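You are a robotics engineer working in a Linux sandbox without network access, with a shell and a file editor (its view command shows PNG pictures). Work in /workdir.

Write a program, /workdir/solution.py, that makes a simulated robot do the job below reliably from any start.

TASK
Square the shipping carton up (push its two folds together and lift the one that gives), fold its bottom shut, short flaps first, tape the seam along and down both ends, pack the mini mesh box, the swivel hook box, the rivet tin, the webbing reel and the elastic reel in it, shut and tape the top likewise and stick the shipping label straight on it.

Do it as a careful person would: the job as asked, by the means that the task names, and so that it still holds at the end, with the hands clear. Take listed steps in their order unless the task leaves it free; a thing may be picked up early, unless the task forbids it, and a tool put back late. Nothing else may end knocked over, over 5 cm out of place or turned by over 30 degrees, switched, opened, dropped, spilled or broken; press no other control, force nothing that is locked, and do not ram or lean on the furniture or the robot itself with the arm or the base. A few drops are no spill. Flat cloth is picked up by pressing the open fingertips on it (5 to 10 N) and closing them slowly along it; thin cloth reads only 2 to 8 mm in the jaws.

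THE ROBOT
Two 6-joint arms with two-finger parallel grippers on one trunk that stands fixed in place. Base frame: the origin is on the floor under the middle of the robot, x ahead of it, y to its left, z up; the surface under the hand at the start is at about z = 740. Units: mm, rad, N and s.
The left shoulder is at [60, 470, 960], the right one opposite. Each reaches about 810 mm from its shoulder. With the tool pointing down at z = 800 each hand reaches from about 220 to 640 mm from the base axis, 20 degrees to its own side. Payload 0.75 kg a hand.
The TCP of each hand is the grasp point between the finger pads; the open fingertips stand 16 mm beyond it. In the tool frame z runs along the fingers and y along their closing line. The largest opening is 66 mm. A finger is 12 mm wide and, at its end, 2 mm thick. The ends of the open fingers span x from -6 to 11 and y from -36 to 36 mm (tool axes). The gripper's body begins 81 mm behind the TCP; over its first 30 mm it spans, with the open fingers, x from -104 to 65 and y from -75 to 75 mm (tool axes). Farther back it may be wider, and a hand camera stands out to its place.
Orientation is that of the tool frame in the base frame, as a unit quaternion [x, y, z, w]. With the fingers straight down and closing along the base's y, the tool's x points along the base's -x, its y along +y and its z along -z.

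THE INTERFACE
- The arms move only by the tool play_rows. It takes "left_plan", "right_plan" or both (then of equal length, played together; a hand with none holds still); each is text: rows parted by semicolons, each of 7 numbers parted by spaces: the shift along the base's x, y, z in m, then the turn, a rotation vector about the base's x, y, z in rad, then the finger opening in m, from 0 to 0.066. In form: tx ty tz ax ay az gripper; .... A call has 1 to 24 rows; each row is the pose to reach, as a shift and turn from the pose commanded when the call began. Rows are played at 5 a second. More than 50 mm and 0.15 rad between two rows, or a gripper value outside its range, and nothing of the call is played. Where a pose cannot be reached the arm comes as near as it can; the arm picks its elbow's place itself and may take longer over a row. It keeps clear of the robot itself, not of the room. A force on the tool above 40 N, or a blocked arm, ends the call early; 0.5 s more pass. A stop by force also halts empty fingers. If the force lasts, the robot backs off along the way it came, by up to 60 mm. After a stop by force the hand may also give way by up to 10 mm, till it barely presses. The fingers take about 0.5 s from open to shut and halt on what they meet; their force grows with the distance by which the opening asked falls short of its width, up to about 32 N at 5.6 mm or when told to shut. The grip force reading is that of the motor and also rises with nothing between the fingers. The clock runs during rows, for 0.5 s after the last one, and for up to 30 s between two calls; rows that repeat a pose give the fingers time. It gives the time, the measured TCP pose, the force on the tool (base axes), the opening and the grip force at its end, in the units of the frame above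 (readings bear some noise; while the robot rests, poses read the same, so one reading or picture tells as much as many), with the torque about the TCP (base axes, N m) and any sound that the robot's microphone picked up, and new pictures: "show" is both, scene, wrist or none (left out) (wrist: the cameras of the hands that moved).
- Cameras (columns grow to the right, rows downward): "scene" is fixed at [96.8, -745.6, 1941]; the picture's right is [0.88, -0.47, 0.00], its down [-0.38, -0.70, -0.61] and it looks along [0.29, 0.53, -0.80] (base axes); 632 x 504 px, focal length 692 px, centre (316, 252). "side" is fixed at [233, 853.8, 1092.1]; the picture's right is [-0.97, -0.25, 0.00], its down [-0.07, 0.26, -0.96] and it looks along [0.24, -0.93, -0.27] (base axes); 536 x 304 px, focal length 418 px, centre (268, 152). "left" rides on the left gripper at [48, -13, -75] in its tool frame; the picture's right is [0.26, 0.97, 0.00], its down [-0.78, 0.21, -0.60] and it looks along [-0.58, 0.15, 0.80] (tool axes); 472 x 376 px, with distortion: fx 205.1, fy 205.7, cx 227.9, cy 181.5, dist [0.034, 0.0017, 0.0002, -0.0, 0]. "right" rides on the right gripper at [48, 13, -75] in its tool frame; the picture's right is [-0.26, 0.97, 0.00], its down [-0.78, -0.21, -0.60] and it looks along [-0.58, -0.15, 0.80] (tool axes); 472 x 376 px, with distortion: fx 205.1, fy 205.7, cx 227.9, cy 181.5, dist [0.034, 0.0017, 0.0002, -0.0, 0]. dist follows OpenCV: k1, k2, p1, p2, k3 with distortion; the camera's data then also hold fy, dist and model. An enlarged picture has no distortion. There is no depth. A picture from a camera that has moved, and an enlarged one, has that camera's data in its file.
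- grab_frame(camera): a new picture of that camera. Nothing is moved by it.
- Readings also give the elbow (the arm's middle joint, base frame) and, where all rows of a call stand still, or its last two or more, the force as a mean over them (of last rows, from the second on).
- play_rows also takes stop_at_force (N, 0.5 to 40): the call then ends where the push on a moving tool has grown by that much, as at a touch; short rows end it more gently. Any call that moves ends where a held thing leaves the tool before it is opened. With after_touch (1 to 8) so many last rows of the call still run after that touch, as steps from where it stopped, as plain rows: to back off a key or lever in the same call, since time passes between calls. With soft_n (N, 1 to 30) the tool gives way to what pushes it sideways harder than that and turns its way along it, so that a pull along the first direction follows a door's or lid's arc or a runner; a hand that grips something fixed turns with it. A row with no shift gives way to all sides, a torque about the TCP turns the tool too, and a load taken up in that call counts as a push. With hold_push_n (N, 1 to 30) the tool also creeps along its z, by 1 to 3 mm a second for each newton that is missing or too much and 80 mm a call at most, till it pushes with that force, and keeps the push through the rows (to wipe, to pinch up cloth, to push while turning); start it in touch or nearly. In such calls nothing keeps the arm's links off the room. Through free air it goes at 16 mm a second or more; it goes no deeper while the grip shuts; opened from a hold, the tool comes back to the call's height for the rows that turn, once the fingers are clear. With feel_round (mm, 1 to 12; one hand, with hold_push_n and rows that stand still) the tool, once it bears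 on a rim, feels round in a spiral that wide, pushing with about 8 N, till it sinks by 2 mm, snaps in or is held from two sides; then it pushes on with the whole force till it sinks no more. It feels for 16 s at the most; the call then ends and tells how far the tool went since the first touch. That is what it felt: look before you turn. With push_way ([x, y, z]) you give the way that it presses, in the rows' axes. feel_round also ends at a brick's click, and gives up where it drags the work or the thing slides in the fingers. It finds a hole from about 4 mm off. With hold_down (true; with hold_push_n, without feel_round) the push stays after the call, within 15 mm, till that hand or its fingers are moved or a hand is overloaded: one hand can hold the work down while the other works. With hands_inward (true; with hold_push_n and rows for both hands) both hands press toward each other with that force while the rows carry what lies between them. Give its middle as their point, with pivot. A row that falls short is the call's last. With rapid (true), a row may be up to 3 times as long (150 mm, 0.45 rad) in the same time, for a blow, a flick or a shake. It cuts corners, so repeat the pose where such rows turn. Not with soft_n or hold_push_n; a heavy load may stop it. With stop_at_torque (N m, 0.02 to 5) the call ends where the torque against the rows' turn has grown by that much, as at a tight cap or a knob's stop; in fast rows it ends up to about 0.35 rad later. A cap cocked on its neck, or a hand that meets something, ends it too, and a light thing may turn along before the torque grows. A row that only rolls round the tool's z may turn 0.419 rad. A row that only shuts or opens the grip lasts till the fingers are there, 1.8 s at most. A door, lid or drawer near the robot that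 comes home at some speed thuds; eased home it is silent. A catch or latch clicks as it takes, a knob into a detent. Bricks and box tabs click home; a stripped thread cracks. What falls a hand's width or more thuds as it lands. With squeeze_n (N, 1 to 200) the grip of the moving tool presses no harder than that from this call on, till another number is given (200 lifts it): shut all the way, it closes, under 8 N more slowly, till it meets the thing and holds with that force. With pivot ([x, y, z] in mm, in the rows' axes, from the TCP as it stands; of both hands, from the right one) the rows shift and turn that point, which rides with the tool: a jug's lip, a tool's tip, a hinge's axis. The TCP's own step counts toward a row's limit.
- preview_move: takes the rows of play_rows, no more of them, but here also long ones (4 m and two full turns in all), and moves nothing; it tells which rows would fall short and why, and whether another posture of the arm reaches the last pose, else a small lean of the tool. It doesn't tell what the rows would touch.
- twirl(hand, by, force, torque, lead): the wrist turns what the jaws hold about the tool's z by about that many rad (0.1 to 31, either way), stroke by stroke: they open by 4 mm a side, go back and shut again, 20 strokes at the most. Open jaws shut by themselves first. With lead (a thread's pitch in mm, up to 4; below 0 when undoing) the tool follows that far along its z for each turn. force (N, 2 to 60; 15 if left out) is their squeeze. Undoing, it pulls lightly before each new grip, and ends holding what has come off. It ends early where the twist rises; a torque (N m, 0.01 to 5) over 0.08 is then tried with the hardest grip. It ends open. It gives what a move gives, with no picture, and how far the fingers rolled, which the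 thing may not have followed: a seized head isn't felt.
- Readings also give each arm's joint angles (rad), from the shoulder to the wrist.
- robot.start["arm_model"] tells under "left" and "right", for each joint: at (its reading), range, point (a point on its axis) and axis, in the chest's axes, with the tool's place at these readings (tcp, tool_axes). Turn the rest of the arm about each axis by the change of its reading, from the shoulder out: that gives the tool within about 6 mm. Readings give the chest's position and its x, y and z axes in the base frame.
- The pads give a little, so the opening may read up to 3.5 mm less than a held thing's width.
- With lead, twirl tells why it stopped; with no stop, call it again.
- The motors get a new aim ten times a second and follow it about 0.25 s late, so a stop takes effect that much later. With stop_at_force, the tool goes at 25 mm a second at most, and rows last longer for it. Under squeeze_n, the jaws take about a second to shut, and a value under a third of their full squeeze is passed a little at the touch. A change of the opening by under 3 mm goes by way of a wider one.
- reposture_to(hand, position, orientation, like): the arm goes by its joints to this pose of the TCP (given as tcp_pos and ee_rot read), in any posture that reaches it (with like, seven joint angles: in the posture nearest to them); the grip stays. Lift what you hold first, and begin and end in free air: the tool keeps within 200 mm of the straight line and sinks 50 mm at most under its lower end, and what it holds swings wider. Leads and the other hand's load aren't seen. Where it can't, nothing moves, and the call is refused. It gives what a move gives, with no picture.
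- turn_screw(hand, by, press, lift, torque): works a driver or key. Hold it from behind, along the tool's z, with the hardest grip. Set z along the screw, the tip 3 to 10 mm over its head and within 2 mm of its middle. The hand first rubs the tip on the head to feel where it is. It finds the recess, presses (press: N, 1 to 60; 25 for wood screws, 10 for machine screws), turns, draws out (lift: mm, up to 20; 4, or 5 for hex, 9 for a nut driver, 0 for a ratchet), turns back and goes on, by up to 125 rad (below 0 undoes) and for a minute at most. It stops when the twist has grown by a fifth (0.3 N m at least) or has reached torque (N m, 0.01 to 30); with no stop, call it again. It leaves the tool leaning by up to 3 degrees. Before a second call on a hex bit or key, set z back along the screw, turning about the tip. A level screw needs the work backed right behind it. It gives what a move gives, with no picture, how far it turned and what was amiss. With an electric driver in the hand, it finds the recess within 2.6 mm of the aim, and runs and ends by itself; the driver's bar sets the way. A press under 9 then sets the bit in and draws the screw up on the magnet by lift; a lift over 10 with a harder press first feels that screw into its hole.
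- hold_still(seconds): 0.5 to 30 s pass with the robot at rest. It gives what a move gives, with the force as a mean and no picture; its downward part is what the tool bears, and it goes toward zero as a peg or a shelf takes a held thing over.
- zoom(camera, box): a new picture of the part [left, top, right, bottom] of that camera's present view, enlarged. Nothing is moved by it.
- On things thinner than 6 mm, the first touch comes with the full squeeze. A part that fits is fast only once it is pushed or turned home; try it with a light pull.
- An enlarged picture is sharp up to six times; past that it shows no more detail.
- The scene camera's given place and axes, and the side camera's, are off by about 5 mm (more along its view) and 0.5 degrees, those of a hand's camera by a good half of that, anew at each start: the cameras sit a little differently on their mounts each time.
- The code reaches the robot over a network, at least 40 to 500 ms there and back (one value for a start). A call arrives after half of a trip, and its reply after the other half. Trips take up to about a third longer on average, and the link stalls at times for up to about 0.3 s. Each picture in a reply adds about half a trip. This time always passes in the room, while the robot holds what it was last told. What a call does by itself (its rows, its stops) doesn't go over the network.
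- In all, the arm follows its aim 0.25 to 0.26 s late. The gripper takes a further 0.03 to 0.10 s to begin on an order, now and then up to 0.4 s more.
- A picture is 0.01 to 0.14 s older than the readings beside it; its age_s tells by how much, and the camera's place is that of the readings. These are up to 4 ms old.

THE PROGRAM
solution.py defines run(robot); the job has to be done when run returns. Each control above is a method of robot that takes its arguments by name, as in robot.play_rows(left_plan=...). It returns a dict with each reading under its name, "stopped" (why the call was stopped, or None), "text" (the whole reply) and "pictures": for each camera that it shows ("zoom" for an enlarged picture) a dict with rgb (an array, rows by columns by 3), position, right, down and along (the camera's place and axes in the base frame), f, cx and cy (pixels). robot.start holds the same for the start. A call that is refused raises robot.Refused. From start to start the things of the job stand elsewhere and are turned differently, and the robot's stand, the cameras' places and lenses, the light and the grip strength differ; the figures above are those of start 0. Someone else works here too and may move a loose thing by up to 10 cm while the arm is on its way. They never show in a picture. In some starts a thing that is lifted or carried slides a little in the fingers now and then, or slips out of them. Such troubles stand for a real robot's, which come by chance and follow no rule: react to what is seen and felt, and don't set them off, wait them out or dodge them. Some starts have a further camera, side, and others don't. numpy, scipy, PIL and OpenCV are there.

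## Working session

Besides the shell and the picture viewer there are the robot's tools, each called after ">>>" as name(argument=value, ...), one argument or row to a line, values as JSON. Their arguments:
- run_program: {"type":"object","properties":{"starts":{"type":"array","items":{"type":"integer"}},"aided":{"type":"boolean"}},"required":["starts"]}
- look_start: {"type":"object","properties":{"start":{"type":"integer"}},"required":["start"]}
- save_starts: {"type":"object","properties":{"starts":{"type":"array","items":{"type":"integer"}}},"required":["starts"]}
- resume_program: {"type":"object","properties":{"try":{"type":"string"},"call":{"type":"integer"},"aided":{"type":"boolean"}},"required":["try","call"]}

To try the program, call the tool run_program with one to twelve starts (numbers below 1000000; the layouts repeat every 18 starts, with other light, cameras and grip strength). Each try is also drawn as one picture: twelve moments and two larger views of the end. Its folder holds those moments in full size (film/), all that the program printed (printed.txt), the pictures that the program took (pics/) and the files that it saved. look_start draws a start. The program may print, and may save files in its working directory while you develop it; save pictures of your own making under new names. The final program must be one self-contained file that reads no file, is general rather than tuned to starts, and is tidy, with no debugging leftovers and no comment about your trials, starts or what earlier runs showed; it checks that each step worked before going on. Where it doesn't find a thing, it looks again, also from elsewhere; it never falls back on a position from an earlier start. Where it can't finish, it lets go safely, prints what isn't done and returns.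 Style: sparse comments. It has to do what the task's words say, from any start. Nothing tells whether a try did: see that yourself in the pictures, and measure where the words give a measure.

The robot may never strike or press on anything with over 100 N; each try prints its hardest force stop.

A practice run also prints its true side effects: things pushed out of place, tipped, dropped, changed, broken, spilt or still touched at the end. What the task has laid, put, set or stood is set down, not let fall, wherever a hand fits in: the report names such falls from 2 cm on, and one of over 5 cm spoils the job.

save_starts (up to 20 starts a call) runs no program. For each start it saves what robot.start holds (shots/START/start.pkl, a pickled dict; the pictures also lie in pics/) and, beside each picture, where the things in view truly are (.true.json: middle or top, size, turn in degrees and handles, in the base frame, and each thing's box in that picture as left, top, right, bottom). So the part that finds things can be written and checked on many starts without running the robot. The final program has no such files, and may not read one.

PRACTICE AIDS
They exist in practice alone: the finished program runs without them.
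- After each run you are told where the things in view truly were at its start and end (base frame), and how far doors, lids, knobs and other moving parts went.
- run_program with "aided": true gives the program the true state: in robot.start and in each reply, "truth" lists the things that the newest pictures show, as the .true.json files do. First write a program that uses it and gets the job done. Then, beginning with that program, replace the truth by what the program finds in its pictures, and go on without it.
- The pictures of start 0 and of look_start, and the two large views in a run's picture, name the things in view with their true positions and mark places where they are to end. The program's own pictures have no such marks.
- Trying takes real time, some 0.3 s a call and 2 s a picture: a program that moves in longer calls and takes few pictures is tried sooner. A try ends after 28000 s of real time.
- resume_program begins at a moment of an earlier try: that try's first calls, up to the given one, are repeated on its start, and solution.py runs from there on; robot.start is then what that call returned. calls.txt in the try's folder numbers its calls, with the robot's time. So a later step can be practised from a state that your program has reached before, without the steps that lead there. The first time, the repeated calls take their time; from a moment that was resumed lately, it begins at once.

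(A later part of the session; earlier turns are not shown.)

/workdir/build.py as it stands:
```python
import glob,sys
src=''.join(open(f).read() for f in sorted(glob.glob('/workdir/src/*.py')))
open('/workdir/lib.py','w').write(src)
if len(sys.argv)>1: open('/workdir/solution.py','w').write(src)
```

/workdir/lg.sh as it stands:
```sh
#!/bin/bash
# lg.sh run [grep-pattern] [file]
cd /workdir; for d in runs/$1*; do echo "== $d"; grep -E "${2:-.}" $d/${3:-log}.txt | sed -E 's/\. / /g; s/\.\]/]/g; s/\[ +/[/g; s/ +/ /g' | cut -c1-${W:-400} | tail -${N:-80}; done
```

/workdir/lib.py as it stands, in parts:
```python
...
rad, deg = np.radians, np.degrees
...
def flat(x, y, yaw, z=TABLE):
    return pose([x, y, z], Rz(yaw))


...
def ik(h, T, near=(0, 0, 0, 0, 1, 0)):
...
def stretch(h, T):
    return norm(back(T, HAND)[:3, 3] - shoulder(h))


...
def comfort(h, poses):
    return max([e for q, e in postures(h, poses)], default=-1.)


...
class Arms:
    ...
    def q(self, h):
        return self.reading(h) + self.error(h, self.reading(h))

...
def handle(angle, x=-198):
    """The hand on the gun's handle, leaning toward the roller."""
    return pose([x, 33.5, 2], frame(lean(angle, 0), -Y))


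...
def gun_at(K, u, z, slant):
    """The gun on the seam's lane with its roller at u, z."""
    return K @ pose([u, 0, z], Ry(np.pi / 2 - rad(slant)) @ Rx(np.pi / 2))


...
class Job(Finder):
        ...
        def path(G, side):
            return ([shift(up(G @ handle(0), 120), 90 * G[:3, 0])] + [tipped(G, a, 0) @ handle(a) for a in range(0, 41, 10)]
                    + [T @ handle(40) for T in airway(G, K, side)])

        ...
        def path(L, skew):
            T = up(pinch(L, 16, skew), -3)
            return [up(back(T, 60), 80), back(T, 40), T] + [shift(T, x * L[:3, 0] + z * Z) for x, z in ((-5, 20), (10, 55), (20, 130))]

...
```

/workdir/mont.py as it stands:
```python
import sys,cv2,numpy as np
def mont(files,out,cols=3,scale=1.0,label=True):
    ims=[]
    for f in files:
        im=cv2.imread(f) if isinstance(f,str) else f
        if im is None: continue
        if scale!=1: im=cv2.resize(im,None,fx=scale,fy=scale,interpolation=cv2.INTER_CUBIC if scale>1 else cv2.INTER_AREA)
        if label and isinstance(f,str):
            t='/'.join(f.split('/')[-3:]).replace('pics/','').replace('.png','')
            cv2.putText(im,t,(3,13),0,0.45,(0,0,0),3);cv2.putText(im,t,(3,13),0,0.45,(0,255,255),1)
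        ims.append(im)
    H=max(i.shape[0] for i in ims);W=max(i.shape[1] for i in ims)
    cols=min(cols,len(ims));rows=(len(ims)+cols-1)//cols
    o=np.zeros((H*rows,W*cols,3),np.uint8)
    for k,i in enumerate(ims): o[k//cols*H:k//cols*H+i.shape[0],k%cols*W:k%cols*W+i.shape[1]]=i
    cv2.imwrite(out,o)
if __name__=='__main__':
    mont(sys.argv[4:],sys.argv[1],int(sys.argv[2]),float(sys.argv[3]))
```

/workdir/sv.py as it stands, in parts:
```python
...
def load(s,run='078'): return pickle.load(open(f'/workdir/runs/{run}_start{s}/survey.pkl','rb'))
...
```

```bash
cd /workdir; cat dry.py; cat rv.py; cat tp.py
```

```text
"""dry run of the job on an ideal robot with things at their true places: python3 dry.py starts..."""
import sys,os,pickle
os.environ['NOBUILD']='1';os.system('python3 /workdir/build.py')
import mock,lay
from lib import *
import lib,traceback
GUN={0:(421,-444,-5),9:(434,-308,16),12:(410,-294,0),3:(455,-468,28),5:(356,-420,-26)}
OFF=eval(os.environ.get('OFF','[]'))
class Dry(Job):
    def sight_fingers(s,*a): pass
    def view(s,c,p=None): return None
    def locate(s,*a,**k): return True
    def width(s,h): return s.fake.get(h,super().width(h))
    fake={}
    def find(s,name,views,*a,**k):
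        if name in s.first: s.expect(name,s.first.pop(name),LOOSE)
        s.mind(name);return True
    def fetch_gun(s,K): s.fake['right']=21;super().fetch_gun(K);s.fake.clear()
    def pick(s,n): s.fake['left']=PACKING[n][0];super().pick(n);s.fake.clear()
    def see_gun(s): pass
    def centre_carton(s):
        T=s.place('carton');s.n=getattr(s,'n',0)+1
        if OFF: s.expect('carton',T@flat(*np.multiply(OFF[s.n%len(OFF)],[1,1,rad(1)]),0),LOOSE+[8]*6,s.belief['carton'][6:])
        return super().centre_carton()
    def take_label(s,l): k=super().take_label(l);print('  skew',k);return k
    def feel(s,poses,depth=7): super().feel(poses,depth);return {h:0 for h in poses}
ST={}
def warn(s,w):
    f=[x for x in traceback.extract_stack() if x.filename.endswith('lib.py') and x.name not in('go','move','clasp','settle','feel','play','roll')][-1]
    for h in SIDE:
        if w.get(h[0]+'st',0)>572 and f.name!='follow': ST[h[0],f.name,f.lineno]=max(ST.get((h[0],f.name,f.lineno),0),round(w[h[0]+'st']))
    w={k:v for k,v in w.items() if k[1:]!='st'}
    w={k:round(v) for k,v in w.items() if v<(-40 if 'low' in k else 14 if 'ease' not in k else 6)}
    if w:
        f=[x for x in traceback.extract_stack() if x.filename.endswith('lib.py') and x.name not in('go','move','clasp','settle','feel','play')]
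        print('  !',*['%s:%d'%(x.name,x.lineno) for x in f[-2:]],w,*[s.q[h].round(2).tolist() for h in SIDE if h[0]+'ease' in w])
mock.Mock.warn=warn;mock.TRUTH=[]
def dry(S,cls=Dry,only=None):
    T=lay.things(S);st=pickle.load(open(f'/workdir/shots/{S}/start.pkl','rb'));r=mock.Mock(st);b=cls(r);F=lambda t,z=TABLE:flat(*t['centre'][:2],rad(t['yaw']),z)
    g=GUN.get(S,list(GUN.values())[S%5])
    b.first={'kit':F(T['mini mesh box'])@pose([0,-90,0]),'flat carton':F(T['carton']),'label':F(T['label'],815)@pose(R=Rz(np.pi/2)),'gun':flat(*g[:2],rad(g[2]),769)@pose([141.5,-50.5,0])}
    for what,step in b.steps():
        try: step()
        except Failed as e: print(S,what,'FAILED',e,[x.lineno for x in traceback.extract_tb(e.__traceback__)]);break
    print('  stretch',ST);ST.clear()
    print(S,'t',round(r.t),'calls',r._n,'tray',(b.place('tray')-b.home['kit'])[:2,3].round() if 'tray' in b.base else '')
if __name__=='__main__':
    for S in sys.argv[1:]: dry(int(S))
"""replay of saved finds: ks=kept('084_start13','x'); b,views=again(ks[i])"""
from vt import *
import copy
def kept(run,*tags): return [k for t in tags or [f.split('views_')[1][:-4] for f in sorted(glob.glob(f'/workdir/runs/{run}/views_*.pkl'),key=os.path.getmtime)] for k in pickle.load(open(f'/workdir/runs/{run}/views_{t}.pkl','rb'))]
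def again(k,cls=None):
    b=object.__new__(cls or Job);b.belief=copy.deepcopy(k['belief']);b.base=dict(k['base']);b.mount=k['mount'];b.obstacles={};vs=[]
    for c,p,l in k['views']: b.last=l;vs.append(b.view(c,p))
    return b,vs
def at_truth(b,k):
    T,e=k['true'];b.expect(k['name'],T,[0]*(6+len(e)),np.nan_to_num(e))
from fl import *
AL=40
def gunH(al=AL): return pose([-198,33.5,2],frame([np.sin(rad(al)),0,-np.cos(rad(al))],-Y))
def gunlying(g): return pose([*g['centre'][:2],769],Rz(rad(g['yaw'])))@pose([141.5,-50.5,0])
def tipped(G0,pitch,roll,yaw=0,lift=0):
    R=Rz(rad(yaw))@G0[:3,:3]@Ry(rad(pitch))@rot(X*rad(roll))
    foot=apply(G0,[0,0,-29])+Z*(12*np.sqrt(1-R[2,2]**2)+lift)
    return pose(foot+29*R[:,2],R)
RAISE=[(0,0,0),(10,0,10),(20,0,20),(30,0,30),(40,0,40),(52,10,40),(62,30,40)]
def gunat(K,x,z,l,y=0):
    l=rad(l);return K@pose([x,y,z],np.column_stack([[np.sin(l),0,-np.cos(l)],[np.cos(l),0,np.sin(l)],-Y]))
def seeH(b,H,tag='',cams=('scene',)):
    b.snap(tag,cams)
    if MOCK or 'blue tape gun' not in b.now: return H
    G=gun_truth(b.T['blue tape gun'],(b.tcp('right')@inv(H))[:3,:3]);Hn=inv(G)@b.tcp('right');b.G=G
    log('   roller',G[:3,3],'inK',apply(inv(kframe(b)),G[:3,3]),'H',Hn[:3,3],'alpha %.0f'%deg(np.arctan2(Hn[0,2],-Hn[2,2])),'pry %.0f'%deg(Hn[1,2]),[n for n in b.now if 'tape' in n and 'gun' not in n]);b.st(['right'])
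    return Hn
def fetchpath(K,G0):
    H=gunH();rows=[tipped(G0,p,r)@gunH(al) for p,r,al in RAISE]
    air=[shift(tipped(G0,68,60,0,60),[-50,0,0])@H,gunat(K,230,0,10)@H,gunat(K,170,-30,0)@H]
    return rows,air
def fetch(b,K,G0):
    H=gunH();rows,air=fetchpath(K,G0);T=rows[0]
    b.move(right=up(b.goal['right'],60))
    b.swing('right',up(T,120),rows+air)
    b.move(right=up(T,45),gr=60);b.settle(right=up(T,45));b.move(right=T,step=15);b.settle(right=T)
    b.move(gr=0,hold=6,press=both,squeeze_n=7)
    b.carry('right',2.5,(0,0,10));b.move(right=rows[:5],step=15,turn=.08);seeH(b,H,'pivoted');b.move(gr=0,hold=3,squeeze_n=200)
    b.move(right=rows[5:],step=15,turn=.08);seeH(b,H,'rolled')
    b.carry('right',3.7,apply(inv(H),[-115,48,0]),inv(H)[:3,3]);b.move(right=air,step=20,turn=.1);b.settle(right=air[-1])
    return seeH(b,H,'air')
def look(b,K,x,z,r=90):
    b.zoomat('scene',apply(K,[x,0,z]),r)
def joints(b,h):
    q=b.q(h);w=np.r_[b.last[h+'_wrist_force'],np.array(b.last[h+'_moment'])*1000]
    log('      dq',(ik(h,b.cmd[h],q)-q)*1000,'model',b.sag(h,q,b.force[h])*1000,'Nm',(jacobian(h,q).T@w/1000).round(2).tolist())
class Stroke:
    def __init__(s,b,K,H): s.b,s.K,s.H=b,K,H
    def go(s,pts,tag=None,F=None,step=8,**k):
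        """pts: (x,z,lean); F: (fx,fz)"""
        b=s.b;f=np.zeros(3) if F is None else s.K[:3,:3]@[F[0],0,F[1]]
        if F is not None: k.update(hold_push_n=float(norm(f)),push_way=list(unit(f)))
        ok=b.move(right=[gunat(s.K,*p)@s.H for p in pts],fr=f,step=step,turn=.06,**k)
        if tag:
            s.H=seeH(b,s.H,tag)
            if F is not None and not MOCK: log('      ',b.last['text'][:0],'tilt %.1f steer %.1f'%(deg(b.G[2,2]),deg(b.G[:3,2]@s.K[:3,0])))
def arc(x,z,a0,a1,l0,l1,f0,f1,n=4):
    o=[]
    for t in np.linspace(0,1,n):
        a=rad(a0+t*(a1-a0));f=f0+t*(f1-f0);o.append((x+12*np.cos(a),z+12*np.sin(a),l0+t*(l1-l0),-f*np.cos(a),-f*np.sin(a)))
    return o
def beside(K,z=5): return K@touch([10,62,z],Z,lean(42,-70),Rz(rad(-70))@Y)
```

```bash
cd /workdir; cat dev.py; N=40 W=220 ./lg.sh 085 "MARK ([5-9]|1[0-9])|!!|Fail|STOP|roller|lib.py"; ls runs/085_start13 runs/085_start13/pics | head -150 | tr '\n' ' '
```

```text
import os,pickle,traceback
os.system('python3 /workdir/build.py') if not os.environ.get('NOBUILD') and os.getcwd()=='/workdir' else None
from lib import *
import lib
np.set_printoptions(precision=1,suppress=True,linewidth=200)
def log(*a): print(*a,file=open('log.txt','a'))
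def cframe(c): return flat(*c['centre'][:2],rad(c['yaw']))
MOCK=[]
class Mixin:
    def devinit(s):
        s.watch=['carton'];s.T={};s.S={};s.up(s.robot.start)
        if s.robot.start['clock']>1:
            d=pickle.load(open('/workdir/resume.pkl','rb'));T=s.T;s.__dict__.update(d);s.T={**s.T,**T};log('resumed')
    def up(s,r):
        s.now={t['name'].replace('shipping carton ','').replace('shipping ',''):t for t in r.get('truth') or []};s.T.update(s.now)
    def snap(s,tag='',cams=('scene',)):
        seen={}
        for c in cams: s.up(s.robot.grab_frame(camera=c));seen.update(s.now)
        s.now=seen;o=f'[{tag}] t={s.last["clock"]} '
        for n,t in sorted(seen.items()):
            if 'now' in t:
                if 'flap' not in n or abs(t['now'])>1.5: o+=''.join(w[0] for w in n.split()).upper()+f'={t["now"]:.0f} '
            elif n in s.watch: o+=f'{n}{np.array(t.get("centre",t.get("top"))).astype(int)}y{t.get("yaw")}t{t.get("tilt")} '
        log(o)
    def st(s,hs=('left','right'),ref=None):
        o=''
        for h in hs:
            T=s.tcp(h);C=(ref or s.goal)[h]
            o+=f'{h[0]} p{T[:3,3].round()} e{T[:3,3]-C[:3,3]} r{deg(apart(T,C)[1]):.1f} F{np.array(s.last[h+"_wrist_force"]).round()} g{s.width(h)} | '
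        log('   ',o)
    def mark(s,tag):
        s.last=s.robot.hold_still(seconds=0.5);s.qq={h:s.q(h) for h in SIDE}
        pickle.dump({k:v for k,v in s.__dict__.items() if k not in('robot','last')},open(f'mark_{tag}.pkl','wb'));log('MARK',tag,'t',s.last['clock'],'call',s.robot._n-1)
    def play(s,*a,**k):
        ok=super().play(*a,**k)
        if not ok: log('STOP',s.last['clock'],str(s.last['stopped'])[:100],*[(s.tcp(h)[:3,3].round(),s.q(h).round(2).tolist()) for h in a[1]])
        elif any(apart(s.tcp(h),s.cmd[h])[1]>.12 for h in a[1]) or 'short' in s.last.get('text','')[:400]: log('OFF',s.last['clock'],[round(deg(apart(s.tcp(h),s.cmd[h])[1])) for h in a[1]],'short' in s.last.get('text','')[:400])
        return ok
    def zoomat(b,h,p,r):
        if h in SIDE or h not in b.S: b.S[h]=b.robot.grab_frame(camera=h)['pictures'][h]
        c=b.S[h];d=np.array(p)-c['position'];z=d@c['along'];u=c['cx']+c['f']*(d@c['right'])/z;v=c['cy']+c['f']*(d@c['down'])/z
        k=c['f']*r/z;H,W=c['rgb'].shape[:2]
        try: r=b.robot.zoom(camera=h,box=[int(x) for x in np.clip([u-k*1.25,v-k,u+k*1.25,v+k],0,[W,H,W,H])]);b.up(r);return r['pictures']['zoom']
        except b.robot.Refused as e: log('zoom refused',e)
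class Dev(Mixin,Arms):
    def __init__(s,robot): super().__init__(robot);s.devinit()
def guard(f):
    def run(robot):
        try: f(robot)
        except Exception: log(traceback.format_exc()[-900:])
    return run
def gun_truth(g,R0):
    d=unit(np.array(g['centre'])-g['handles'][0]);e=unit([93,17,0])
    f=lambda r:np.r_[(rot(r)@R0)@e-d,np.arccos((rot(r)@R0)[2,2])-np.radians(g['tilt']),0.05*r]
    R=rot(least_squares(f,np.zeros(3)).x)@R0
    return pose(np.array(g['centre'])+R@[141.5,-50.5,0],R)
== runs/085_start0
!! discover:957 find flat carton left 0.96 at[445 -60] err[-12.4 -13.4 0 ] -1.2
!! approach:970 find flat carton left+right 0.90 at[395 71] err[-2.5 -7.9 0 ] 0.5
!! see_carton:1277 find carton left+right 0.88 at[366 20] err[-1.9 -3 0 ] -0.2 v[2 88 0 86 -60 -0] true[2 90 -1 86 -1 0] CHEAT
MARK 5 t 387.8 real 305 cpu 19 C[309 -45 876] y-39 t90 W=88 RBF=86 
MARK 6 t 450.8 real 354 cpu 22 BBF=16 C[310 -47 876] y-41 t90 W=90 FBF=24 RBF=86 
!! see_carton:1277 find carton right 0.97 at[368 16] err[0 -3.9 0 ] 0.1 v[2 29 89 96 93 2] true[2 90 90 90 90 0] CHEAT
 fetch_gun:1513 gun roller [233 -3 -10] H [-205 35 3] a41 pry0 []
 stroke:1534 gun roller [168 3 -33] H [-206 36 2] a40 pry3 []
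 stroke:1535 gun roller [140 1 -43] H [-207 36 2] a40 pry-0 []
 stroke:1536 gun roller [135 3 -45] H [-208 37 3] a42 pry-5 []
 stroke:1537 gun roller [136 -8 -10] H [-208 38 3] a39 pry-3 []
 stroke:1538 gun roller [70 9 25] H [-211 37 1] a41 pry1 []
 stroke:1539 gun roller [102 3 17] H [-211 37 1] a41 pry-0 []
 stroke:1540 gun roller [65 -2 16] H [-211 37 1] a41 pry1 []
 stroke:1545 gun roller [-37 -1 16] H [-209 38 0] a41 pry-2 []
lib.py", line 1475, in seal / lib.py", line 1546, in stroke / lib.py", line 1531, in roll / lib.py", line 382, in go / dj.py", line 68, in move / lib.py", line 366, in move / lib.Failed: the right hand cannot reach [207 
== runs/085_start13
!! approach:970 find kit left 0.96 at[496 354] err[6 -6.6 0 ] -0.6
!! seek:949 find kit left 0.98 at[478 380] err[6.8 -5.3 0 ] -0.9
MARK 5 t 311.4 real 253 cpu 18 C[310 -45 876] y-37 t90 W=88 LBF=89 RBF=87 
MARK 6 t 365.0 real 299 cpu 21 BBF=17 C[311 -50 876] y-39 t90 W=89 FBF=23 LBF=89 RBF=87 
!! see_carton:1277 find carton right 0.97 at[368 17] err[2 -4.7 0 ] -0.7 v[3 29 89 96 93 1] true[2 90 90 90 90 0] CHEAT
 fetch_gun:1513 gun roller [231 -3 -5] H [-201 40 1] a41 pry-0 []
 stroke:1534 gun roller [161 4 -39] H [-203 41 1] a41 pry-0 []
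 stroke:1535 gun roller [141 -3 -42] H [-203 39 1] a41 pry2 []
 stroke:1536 gun roller [135 1 -44] H [-203 41 -0] a41 pry-3 []
 stroke:1537 gun roller [135 1 -11] H [-204 41 1] a41 pry-5 []
 stroke:1538 gun roller [82 8 24] H [-206 40 0] a42 pry-2 []
 stroke:1539 gun roller [99 -5 16] H [-206 40 -0] a42 pry2 []
 stroke:1540 gun roller [64 0 16] H [-206 40 -1] a42 pry-0 []
 stroke:1545 gun roller [-33 1 16] H [-203 40 -3] a41 pry-1 []
lib.py", line 1475, in seal / lib.py", line 1546, in stroke / lib.py", line 1531, in roll / lib.py", line 382, in go / dj.py", line 68, in move / lib.py", line 366, in move / lib.Failed: the right hand cannot reach [206 
== runs/085_start16
MARK 5 t 366.1 real 290 cpu 17 C[306 -48 876] y-39 t90 W=88 RBF=86 
MARK 6 t 430.1 real 339 cpu 20 BBF=14 C[308 -54 876] y-41 t90 W=90 FBF=23 LBF=89 RBF=86 
!! see_carton:1277 find carton right 0.95 at[365 10] err[2.9 -2.5 0 ] -0.6 v[2 30 89 94 93 2] true[2 90 90 90 90 0] CHEAT
!! approach:970 find gun right 0.96 at[605 -470] err[7.4 4.6 0 ] 0.9
 fetch_gun:1513 gun roller [225 -8 -3] H [-200 35 -5] a41 pry1 []
 stroke:1534 gun roller [162 1 -37] H [-201 36 -5] a41 pry1 []
 stroke:1535 gun roller [141 1 -42] H [-201 36 -4] a41 pry-1 []
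 stroke:1536 gun roller [136 1 -46] H [-202 36 -4] a41 pry-3 []
 stroke:1537 gun roller [136 -12 -22] H [-200 37 -4] a39 pry-2 []
 stroke:1538 gun roller [49 19 43] H [-205 36 -6] a41 pry-1 []
 stroke:1539 gun roller [86 3 16] H [-205 35 -6] a41 pry1 []
 stroke:1540 gun roller [76 -3 16] H [-205 36 -6] a41 pry3 []
 stroke:1545 gun roller [-33 2 16] H [-201 35 -6] a41 pry-1 []
lib.py", line 1475, in seal / lib.py", line 1546, in stroke / lib.py", line 1531, in roll / lib.py", line 382, in go / dj.py", line 68, in move / lib.py", line 366, in move / lib.Failed: the right hand cannot reach [207 
runs/085_start13: calls.txt film film.png log.txt mark_1.pkl mark_2.pkl mark_3.pkl mark_4.pkl mark_5.pkl mark_6.pkl pics printed.txt solution.py trace.txt views_1.pkl views_2.pkl views_3.pkl views_4.pkl views_5.pkl views_6.pkl views_x.pkl  runs/085_start13/pics: 000_left.json 000_left.png 000_right.json 000_right.png 000_scene.json 000_scene.png 000_side.json 000_side.png 005_left.json 005_left.png 009_left.json 009_left.png 014_left.json 014_left.png 018_left.json 018_left.png 021_right.json 021_right.png 025_right.json 025_right.png 030_right.json 030_right.png 033_right.json 033_right.png 037_right.json 037_right.png 041_right.json 041_right.png 045_left.json 045_left.png 048_left.json 048_left.png 052_right.json 052_right.png 055_right.json 055_right.png 056_scene.json 056_scene.png 057_side.json 057_side.png 062_left.json 062_left.png 078_left.json 078_left.png 083_left.json 083_left.png 084_right.json 084_right.png 092_left.json 092_left.png 093_right.json 093_right.png 097_left.json 097_left.png 098_right.json 098_right.png 105_left.json 105_left.png 106_right.json 106_right.png 112_left.json 112_left.png 113_right.json 113_right.png 141_right.json 141_right.png 162_left.json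 162_left.png 166_right.json 166_right.png 175_scene.json 175_scene.png 177_scene.json 177_scene.png 179_scene.json 179_scene.png 181_scene.json 181_scene.png 183_scene.json 183_scene.png 185_scene.json 185_scene.png 187_scene.json 187_scene.png 189_scene.json 189_scene.png 195_scene.json 195_scene.png 197_scene.json 197_scene.png 199_scene.json 199_scene.png 201_scene.json 201_scene.png 203_scene.json 203_scene.png 205_scene.json 205_scene.png 207_scene.json 207_scene.png 211_scene.json 211_scene.png 213_scene.json 213_scene.png 215_scene.json 215_scene.png 217_scene.json 217_scene.png 220_scene.json 220_scene.png 222_scene.json 222_scene.png 225_left.json 225_left.png 228_right.json 228_right.png 237_scene.json 237_scene.png 239_scene.json 239_scene.png 241_scene.json 241_scene.png 243_scene.json 243_scene.png 245_scene.json 245_scene.png 
```

```bash
cd /workdir; ls runs/085_start13/pics/*.png | tail -30 | xargs -n1 basename | tr '\n' ' '; P=runs/085_start13/pics; python3 mont.py v/a.png 3 1.0 $(ls $P/*.png | tail -15 | tail -9) ; N=30 W=200 ./lg.sh 085_start13 "stroke" trace
```

```text
300_scene.png 304_right.png 307_right.png 319_scene.png 320_left.png 321_right.png 323_scene.png 324_left.png 325_right.png 327_scene.png 328_left.png 329_right.png 331_scene.png 332_left.png 333_right.png 335_scene.png 336_left.png 337_right.png 339_scene.png 340_left.png 341_right.png 343_scene.png 344_left.png 345_right.png 347_scene.png 348_left.png 349_right.png 356_scene.png 357_left.png 358_right.png == runs/085_start13
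432.8 stroke:1534 r p[536 -99 1075] e[2 3 -2] r0 F[10 7 -2] g22 | 
434.6 stroke:1535 r p[513 -85 1073] e[-2 0 1] r0 F[11 6 -1] g22 | 
436.8 stroke:1536 r p[503 -76 1072] e[-10 7 -0] r1 F[13 4 -3] g22 | 
440.4 stroke:1537 r p[499 -72 1107] e[-14 11 0] r1 F[-3 -10 -8] g23 | 
443.7 stroke:1538 r p[489 -60 1136] e[-1 5 1] r1 F[10 8 1] g22 | 
446.0 stroke:1539 r p[486 -65 1132] e[-5 1 -3] r1 F[3 4 3] g22 | 
448.4 stroke:1540 r p[451 -36 1134] e[5 -5 0] r2 F[6 4 6] g22 | 
449.9 stroke:1541 l p[360 26 953] e[1 0 -4] r0 F[1 -1 -4] g54 | 
453.1 stroke:1542 l p[410 56 962] e[-1 -1 -1] r3 F[-8 4 -1] g54 | 
454.3 stroke:1543 l p[412 58 935] e[0 1 0] r0 F[8 -5 -1] g54 | 
456.9 stroke:1544 l p[412 59 932] e[0 0 0] r0 F[4 -2 10] g54 | 
463.2 stroke:1545 r p[300 89 1124] e[4 1 -9] r3 F[0 -9 2] g22 | 
```

View /workdir/v/a.png

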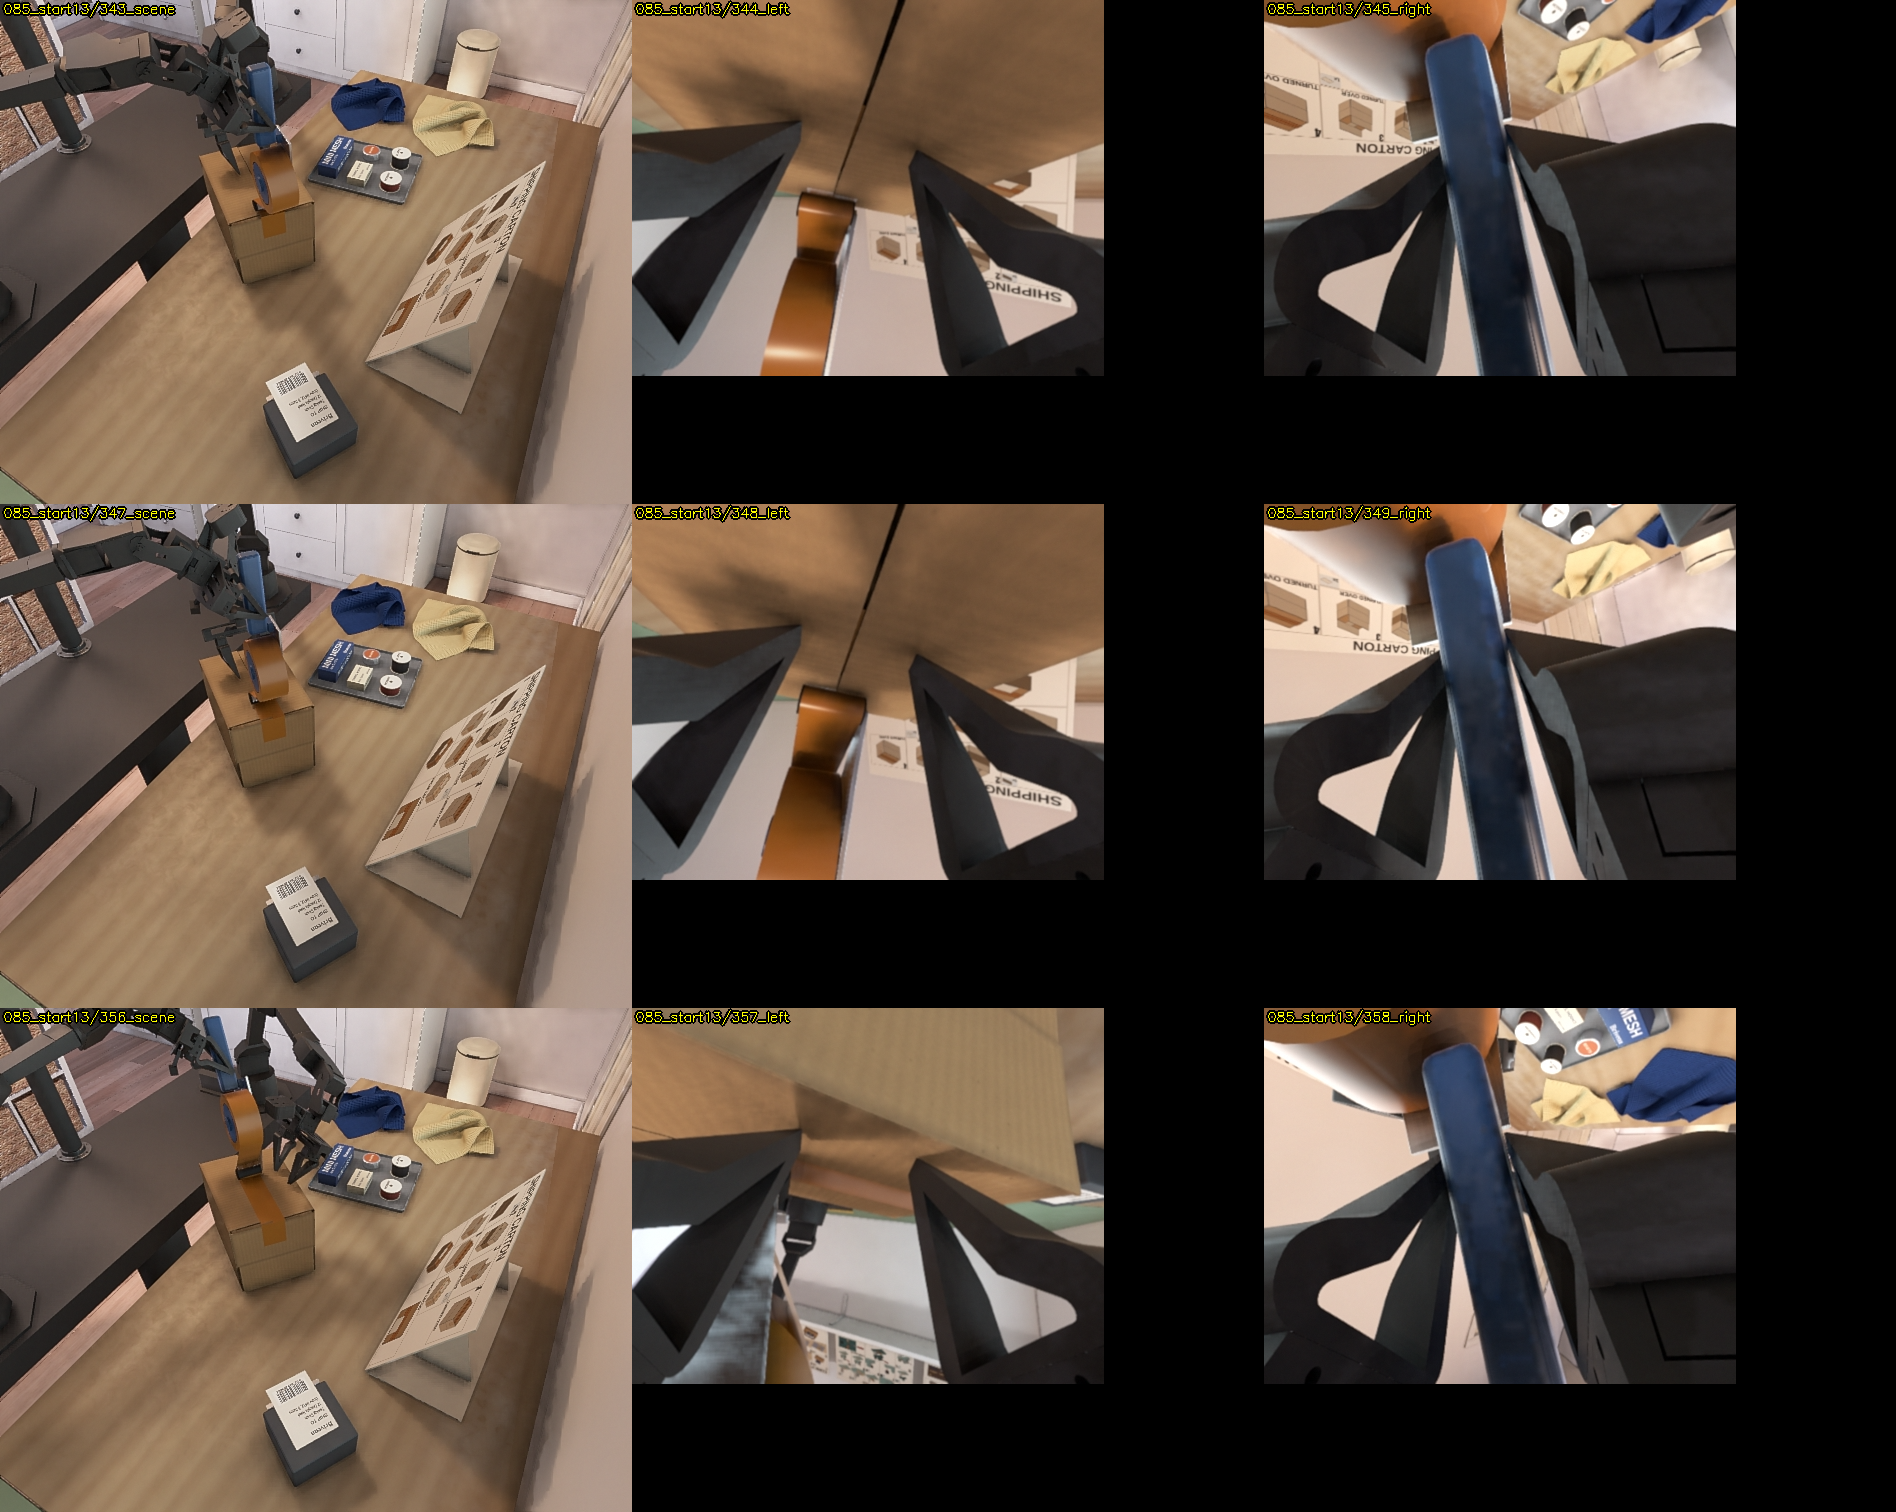

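```bash
cd /workdir; for s in 0 16; do ls runs/085_start$s/pics/*_left.png | tail -9 | xargs -n1 basename | tr '\n' ' '; done; python3 - <<'E'
from PIL import Image
import glob
rows=[]
for s in (0,13,16):
    L=sorted(glob.glob(f'runs/085_start{s}/pics/*_left.png'))[-9:]
    rows.append([L[i] for i in (0,2,4,5,6)])
W,H=378,301
im=Image.new('RGB',(W*5,H*3))
for r,row in enumerate(rows):
    for c,f in enumerate(row): im.paste(Image.open(f).rotate(180).resize((W,H)),(c*W,r*H))
im.save('v/a.png')
E
python3 - <<'E'
import sys; sys.path.insert(0,'/workdir')
import pickle
import os; os.environ['NOBUILD']='1'
from dj import *
for s in (0,13,16):
    ks=pickle.load(open(f'/workdir/runs/085_start{s}/views_x.pkl','rb'))
    for k in ks:
        if k['name']=='held gun':
            c=k['T']['carton'];print(s,k['at'],c['centre'],c['yaw'],c['tilt'],[ (n[:7],round(t['now'])) for n,t in k['T'].items() if 'bottom flap' in n])
E
```

```text
344_left.png 348_left.png 352_left.png 356_left.png 360_left.png 364_left.png 368_left.png 372_left.png 381_left.png 323_left.png 327_left.png 331_left.png 335_left.png 339_left.png 343_left.png 347_left.png 351_left.png 360_left.png 0 fetch_gun:1513 [309.0, -48.0, 876.0] -41.0 90 [('left bo', 90), ('front b', 90), ('back bo', 90), ('right b', 90)]
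0 stroke:1534 [309.0, -48.0, 876.0] -41.0 90 [('left bo', 90), ('front b', 90), ('back bo', 90), ('right b', 90)]
0 stroke:1535 [309.0, -48.0, 876.0] -41.0 90 [('left bo', 90), ('front b', 90), ('back bo', 90), ('right b', 90)]
0 stroke:1536 [309.0, -48.0, 876.0] -41.0 90 [('left bo', 90), ('front b', 90), ('back bo', 90), ('right b', 90)]
0 stroke:1537 [309.0, -48.0, 876.0] -41.0 90 [('left bo', 90), ('front b', 90), ('back bo', 90), ('right b', 90)]
0 stroke:1538 [308.0, -48.0, 876.0] -41.0 90 [('left bo', 90), ('front b', 90), ('back bo', 90), ('right b', 90)]
0 stroke:1539 [308.0, -48.0, 876.0] -41.0 90 [('left bo', 90), ('front b', 90), ('back bo', 90), ('right b', 90)]
0 stroke:1540 [308.0, -48.0, 876.0] -41.0 90 [('left bo', 90), ('front b', 90), ('back bo', 90), ('right b', 90)]
0 stroke:1545 [309.0, -47.0, 876.0] -41.0 90 [('left bo', 90), ('front b', 90), ('back bo', 90), ('right b', 90)]
13 fetch_gun:1513 [311.0, -49.0, 876.0] -38.0 90 [('back bo', 90), ('front b', 90), ('left bo', 90), ('right b', 90)]
13 stroke:1534 [311.0, -49.0, 876.0] -38.0 90 [('back bo', 90), ('front b', 90), ('left bo', 90), ('right b', 90)]
13 stroke:1535 [311.0, -49.0, 876.0] -38.0 90 [('back bo', 90), ('front b', 90), ('left bo', 90), ('right b', 90)]
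13 stroke:1536 [311.0, -49.0, 876.0] -38.0 90 [('back bo', 90), ('front b', 90), ('left bo', 90), ('right b', 90)]
13 stroke:1537 [311.0, -49.0, 876.0] -38.0 90 [('back bo', 90), ('front b', 90), ('left bo', 90), ('right b', 90)]
13 stroke:1538 [311.0, -49.0, 876.0] -38.0 90 [('back bo', 90), ('front b', 90), ('left bo', 90), ('right b', 90)]
13 stroke:1539 [311.0, -49.0, 876.0] -38.0 90 [('back bo', 90), ('front b', 90), ('left bo', 90), ('right b', 90)]
13 stroke:1540 [311.0, -49.0, 876.0] -38.0 90 [('back bo', 90), ('front b', 90), ('left bo', 90), ('right b', 90)]
13 stroke:1545 [311.0, -48.0, 876.0] -38.0 90 [('back bo', 90), ('front b', 90), ('left bo', 90), ('right b', 90)]
16 fetch_gun:1513 [307.0, -55.0, 876.0] -40.0 90 [('front b', 90), ('left bo', 90), ('back bo', 90), ('right b', 90)]
16 stroke:1534 [307.0, -55.0, 876.0] -40.0 90 [('front b', 90), ('left bo', 90), ('back bo', 90), ('right b', 90)]
16 stroke:1535 [307.0, -55.0, 876.0] -40.0 90 [('front b', 90), ('left bo', 90), ('back bo', 90), ('right b', 90)]
16 stroke:1536 [307.0, -55.0, 876.0] -40.0 90 [('front b', 90), ('left bo', 90), ('back bo', 90), ('right b', 90)]
16 stroke:1537 [306.0, -55.0, 876.0] -40.0 90 [('front b', 90), ('left bo', 90), ('back bo', 90), ('right b', 90)]
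16 stroke:1538 [306.0, -55.0, 876.0] -40.0 90 [('front b', 90), ('left bo', 90), ('back bo', 90), ('right b', 90)]
16 stroke:1539 [306.0, -55.0, 876.0] -40.0 90 [('front b', 90), ('left bo', 90), ('back bo', 90), ('right b', 90)]
16 stroke:1540 [306.0, -55.0, 876.0] -40.0 90 [('front b', 90), ('left bo', 90), ('back bo', 90), ('right b', 90)]
16 stroke:1545 [306.0, -55.0, 876.0] -40.0 90 [('front b', 90), ('left bo', 90), ('back bo', 90), ('right b', 90)]
```

View /workdir/v/a.png

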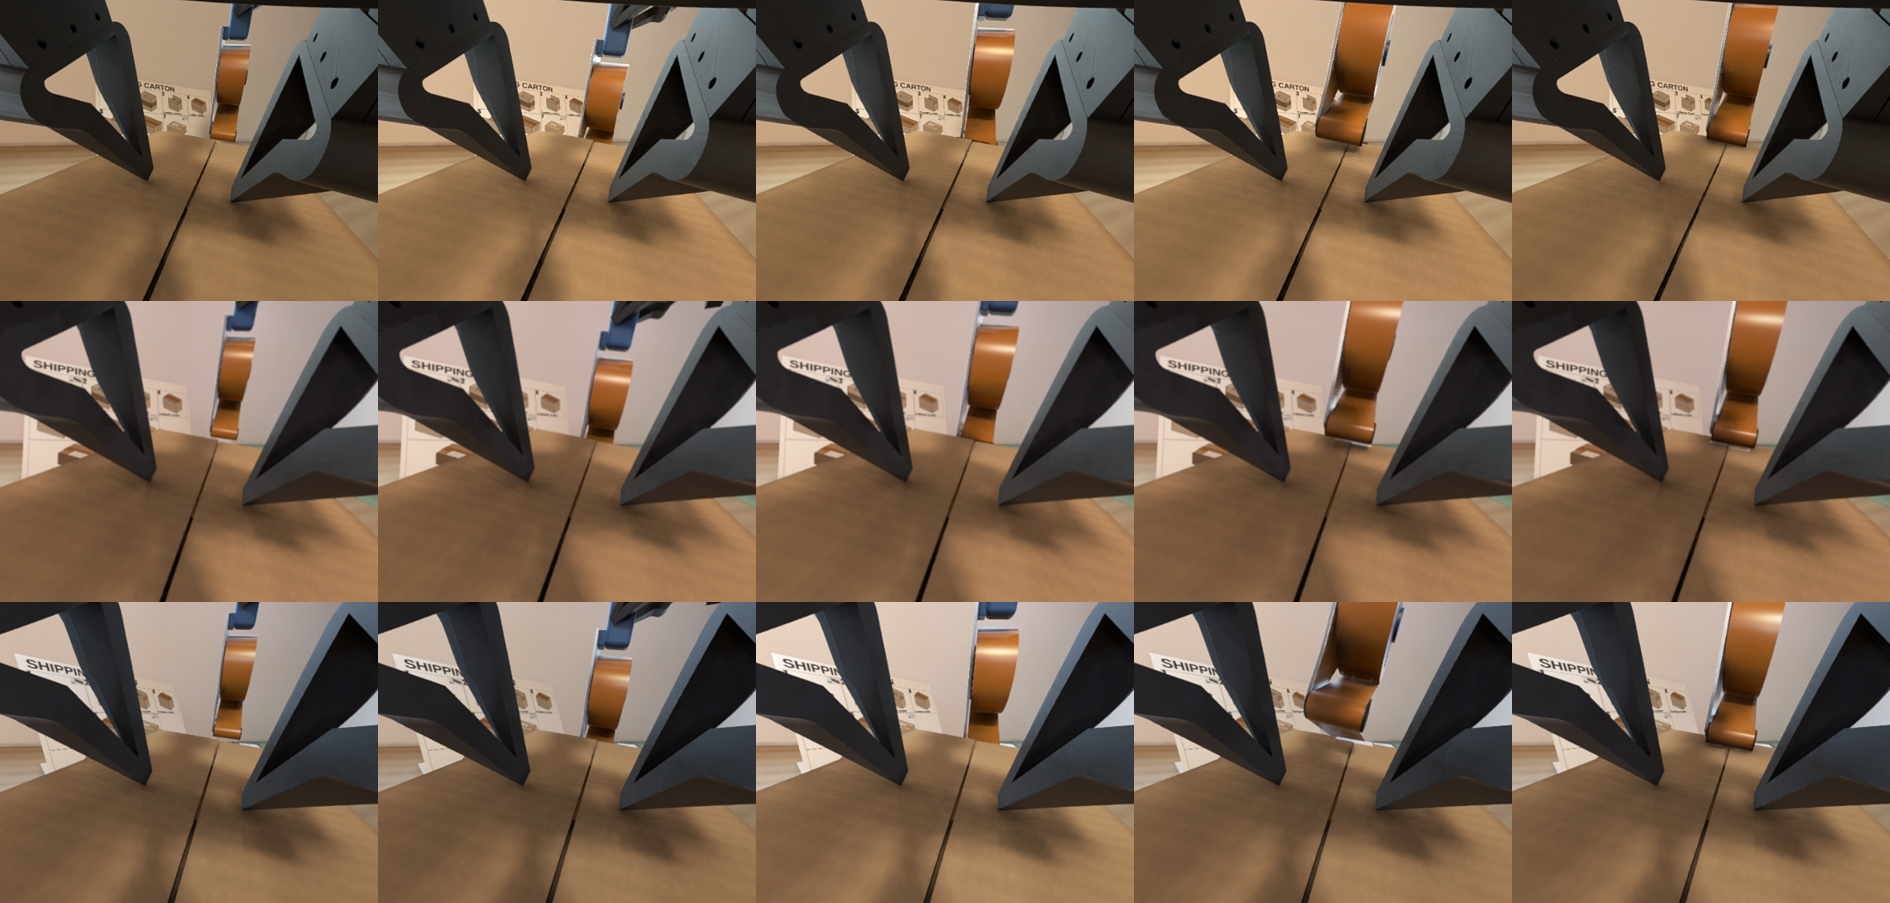

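```bash
cd /workdir; cat > t.py <<'E'
from lib import *
np.set_printoptions(precision=2,suppress=True,linewidth=200)
stops=[(200,-15,5),(138,-42,0),(136,-8,0),(108,25,0),(0,17,5),(-108,17,15),(-108,17,25),(-108,17,40),(-140,19,25),(-142,-10,38),(-136,-25,46),(-136,-48,46),(-139,-52,28),(-175,-10,22),(-165,45,15)]
print(stops)
for z in (924,841):
  for bx,by,yaw in ((370,0,-35),(366,17,-41),(370,-25,-35),(370,0,-28),(370,0,-42)):
    for al,x in ((41,-205),(33,-205)):
        K=flat(bx,by,rad(yaw),z);P=[gun_at(K,*s)@handle(al,x) for s in stops]
        print(z,bx,by,yaw,al,np.array([stretch('right',T) for T in P]).astype(int),np.array([(lambda q:0 if q is None else deg(q[4]))(ik('right',T)) for T in P]).astype(int),'%.2f'%comfort('right',P))
E
python3 t.py
```

```text
[(200, -15, 5), (138, -42, 0), (136, -8, 0), (108, 25, 0), (0, 17, 5), (-108, 17, 15), (-108, 17, 25), (-108, 17, 40), (-140, 19, 25), (-142, -10, 38), (-136, -25, 46), (-136, -48, 46), (-139, -52, 28), (-175, -10, 22), (-165, 45, 15)]
924 370 0 -35 41 [534 508 526 538 519 546 559 578 574 582 586 578 546 571 583] [48 42 48 52 47 59 65 75 70 75 78 75 62 68 71] 0.31
924 370 0 -35 33 [510 484 501 511 492 519 532 550 548 555 559 552 520 545 556] [37 31 36 40 34 46 54 63 58 64 67 65 52 56 57] 0.41
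924 366 17 -41 41 [517 496 514 530 530 578 597 624 615 631 638 631 591 615 620] [44 38 44 50 50 68 78  0  0  0  0  0 74  0  0] -1.00
924 366 17 -41 33 [492 470 488 503 503 552 571 597 589 605 611 605 565 589 594] [31 25 31 36 37 55 63 74 69  0  0  0 62 68 69] -1.00
924 370 -25 -35 41 [524 497 515 526 503 526 538 555 553 560 562 555 523 550 563] [48 42 48 52 46 56 63 72 67 72 75 73 60 65 67] 0.55
924 370 -25 -35 33 [500 472 489 500 476 499 511 528 526 533 535 528 497 523 536] [38 32 37 40 32 45 52 62 56 62 65 64 51 54 55] 0.42
924 370 0 -28 41 [560 532 548 556 520 526 532 542 544 544 543 535 512 539 557] [55 48 54 58 47 52 57 65 61 65 68 66 53 59 63] 0.58
924 370 0 -28 33 [538 508 524 531 494 499 505 514 517 517 516 509 486 512 530] [44 39 43 46 34 40 46 55 49 55 59 58 44 48 50] 0.44
924 370 0 -42 41 [509 487 505 521 520 568 587 614 605 621 627 620 580 604 610] [43 37 43 49 49 66 75  0  0  0  0  0 72 82  0] -1.00
924 370 0 -42 33 [484 461 479 494 493 541 560 586 579 594 601 594 554 579 584] [31 25 31 35 36 54 62 73 67 74 78 75 61 66 67] 0.05
841 370 0 -35 41 [495 472 485 492 473 503 520 545 536 553 563 559 517 536 539] [34 29 34 37 32 45 54 66 58 66 71 69 54 56 56] 0.37
841 370 0 -35 33 [473 449 461 467 447 477 494 519 510 528 538 534 493 511 513] [26 21 25 26 18 36 45 57 49 58 62 61 46 48 45] 0.18
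841 366 17 -41 41 [476 458 472 483 485 537 560 594 579 605 617 614 564 582 578] [29 24 29 34 35 54 64 77 69  0  0  0 63 68 66] -1.00
841 366 17 -41 33 [453 434 447 458 459 512 535 568 554 579 592 589 541 558 554] [18 13 18 21 23 44 54 66 58 67 72 70 55 57 55] 0.09
841 370 -25 -35 41 [484 459 472 479 455 481 497 522 513 530 539 535 493 513 517] [34 30 34 37 30 43 52 64 56 64 69 68 52 54 53] 0.37
841 370 -25 -35 33 [462 437 449 454 429 455 471 495 487 504 513 509 469 488 491] [27 23 26 27 17 34 43 56 47 57 62 61 45 46 44] 0.15
841 370 0 -28 41 [523 497 509 512 474 481 490 507 503 513 519 515 481 501 511] [41 36 40 43 31 39 46 57 50 58 62 61 45 48 48] 0.40
841 370 0 -28 33 [502 475 487 488 449 455 464 481 477 487 493 489 457 476 484] [33 29 32 33 19 28 37 49 41 50 55 55 39 40 38] 0.17
841 370 0 -42 41 [467 448 462 474 474 526 549 583 568 594 606 603 553 571 567] [28 23 29 33 34 53 62 76 67 77  0 81 62 66 64] -1.00
841 370 0 -42 33 [444 425 438 448 448 501 524 557 543 568 581 577 529 547 543] [18 13 17 21 22 44 53 65 57 66 71 70 54 56 54] 0.09
```

```bash
cd /workdir
sed -i "s/^class Dry(Job):/if os.environ.get('BENCH'): x,y,a=eval(os.environ['BENCH']);lib.BENCH[:]=flat(x,y,rad(a),924)\nclass Dry(Job):/" dry.py
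for B in "370,0,-35" "372,-10,-30" "372,0,-28" "372,-12,-26"; do echo "== $B"; (BENCH=$B python3 dry.py 13 2>&1 | cut -c1-900) ; done
```

```text
== 370,0,-35
  skew 0
  stretch {('r', 'crack_short', 1313): 576, ('r', 'crack_short', 1318): 579, ('r', 'swing', 439): 575, ('r', 'fold_short', 1293): 575, ('r', 'fold_short', 1296): 577, ('r', 'look', 915): 577, ('r', 'stroke', 1547): 585, ('r', 'stroke', 1548): 582, ('r', 'stroke', 1549): 579, ('l', 'carry_carton', 1409): 575}
13 t 1098 calls 461 tray [0. 0.]
== 372,-10,-30
  skew 0
  stretch {('r', 'stand', 1259): 574, ('r', 'stand', 1260): 581, ('r', 'reposture', 466): 581, ('r', 'look', 915): 589, ('r', 'crack_short', 1313): 587, ('r', 'crack_short', 1315): 580, ('r', 'crack_short', 1316): 574, ('r', 'crack_short', 1318): 591, ('r', 'swing', 439): 587, ('r', 'fold_short', 1293): 586, ('r', 'fold_short', 1295): 572, ('r', 'fold_short', 1296): 589, ('r', 'label', 1679): 580}
13 t 1096 calls 459 tray [0. 0.]
== 372,0,-28
  ! swing:446 follow:455 {'rease': 0} [0.62, 0.88, 0.4, 0.28, 1.61, -0.44]
  ! fold_short:1287 crack_short:1318 {'rease': 0} [0.62, 0.88, 0.4, 0.28, 1.61, -0.44]
  skew 0
  stretch {('r', 'stand', 1258): 573, ('r', 'stand', 1259): 584, ('r', 'stand', 1260): 591, ('r', 'reposture', 466): 591, ('r', 'look', 915): 601, ('r', 'crack_short', 1313): 599, ('r', 'crack_short', 1315): 591, ('r', 'crack_short', 1316): 585, ('r', 'crack_short', 1318): 603, ('r', 'swing', 439): 599, ('r', 'fold_short', 1293): 597, ('r', 'fold_short', 1295): 582, ('r', 'fold_short', 1296): 601, ('r', 'label', 1672): 575, ('r', 'label', 1673): 579, ('r', 'label', 1675): 579, ('r', 'label', 1676): 579, ('r', 'label', 1677): 579, ('r', 'label', 1679): 593}
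13 t 1100 calls 462 tray [0. 0.]
== 372,-12,-26
13 folding the short bottom flaps FAILED the right hand cannot reach [ 522.  -79. 1005.] [44, 1287, 1312, 443]
  stretch {('r', 'stand', 1258): 574, ('r', 'stand', 1259): 585, ('r', 'stand', 1260): 593, ('r', 'reposture', 466): 593, ('r', 'look', 915): 593}
13 t 198 calls 83 tray 
```

```bash
cd /workdir; for B in "360,-10,-33" "350,-5,-33" "345,-10,-32" "355,-20,-32" "335,0,-33"; do (BENCH=$B python3 dry.py 13 2>&1 | cut -c1-1000 | sed "s/^/$B /" > /tmp/d_$B.txt) & sleep 1; done; wait; cat /tmp/d_3*.txt; nproc
```

```text
335,0,-33   skew 0
335,0,-33   stretch {('r', 'stroke', 1547): 579, ('r', 'stroke', 1548): 576}
335,0,-33 13 t 1092 calls 460 tray [0. 0.]
345,-10,-32   skew 0
345,-10,-32   stretch {}
345,-10,-32 13 t 1091 calls 460 tray [0. 0.]
350,-5,-33   skew 0
350,-5,-33   stretch {('r', 'stroke', 1547): 572}
350,-5,-33 13 t 1093 calls 460 tray [0. 0.]
355,-20,-32   skew 0
355,-20,-32   stretch {}
355,-20,-32 13 t 1094 calls 461 tray [0. 0.]
360,-10,-33   skew 0
360,-10,-33   stretch {('r', 'crack_short', 1318): 572}
360,-10,-33 13 t 1094 calls 460 tray [0. 0.]
2
```

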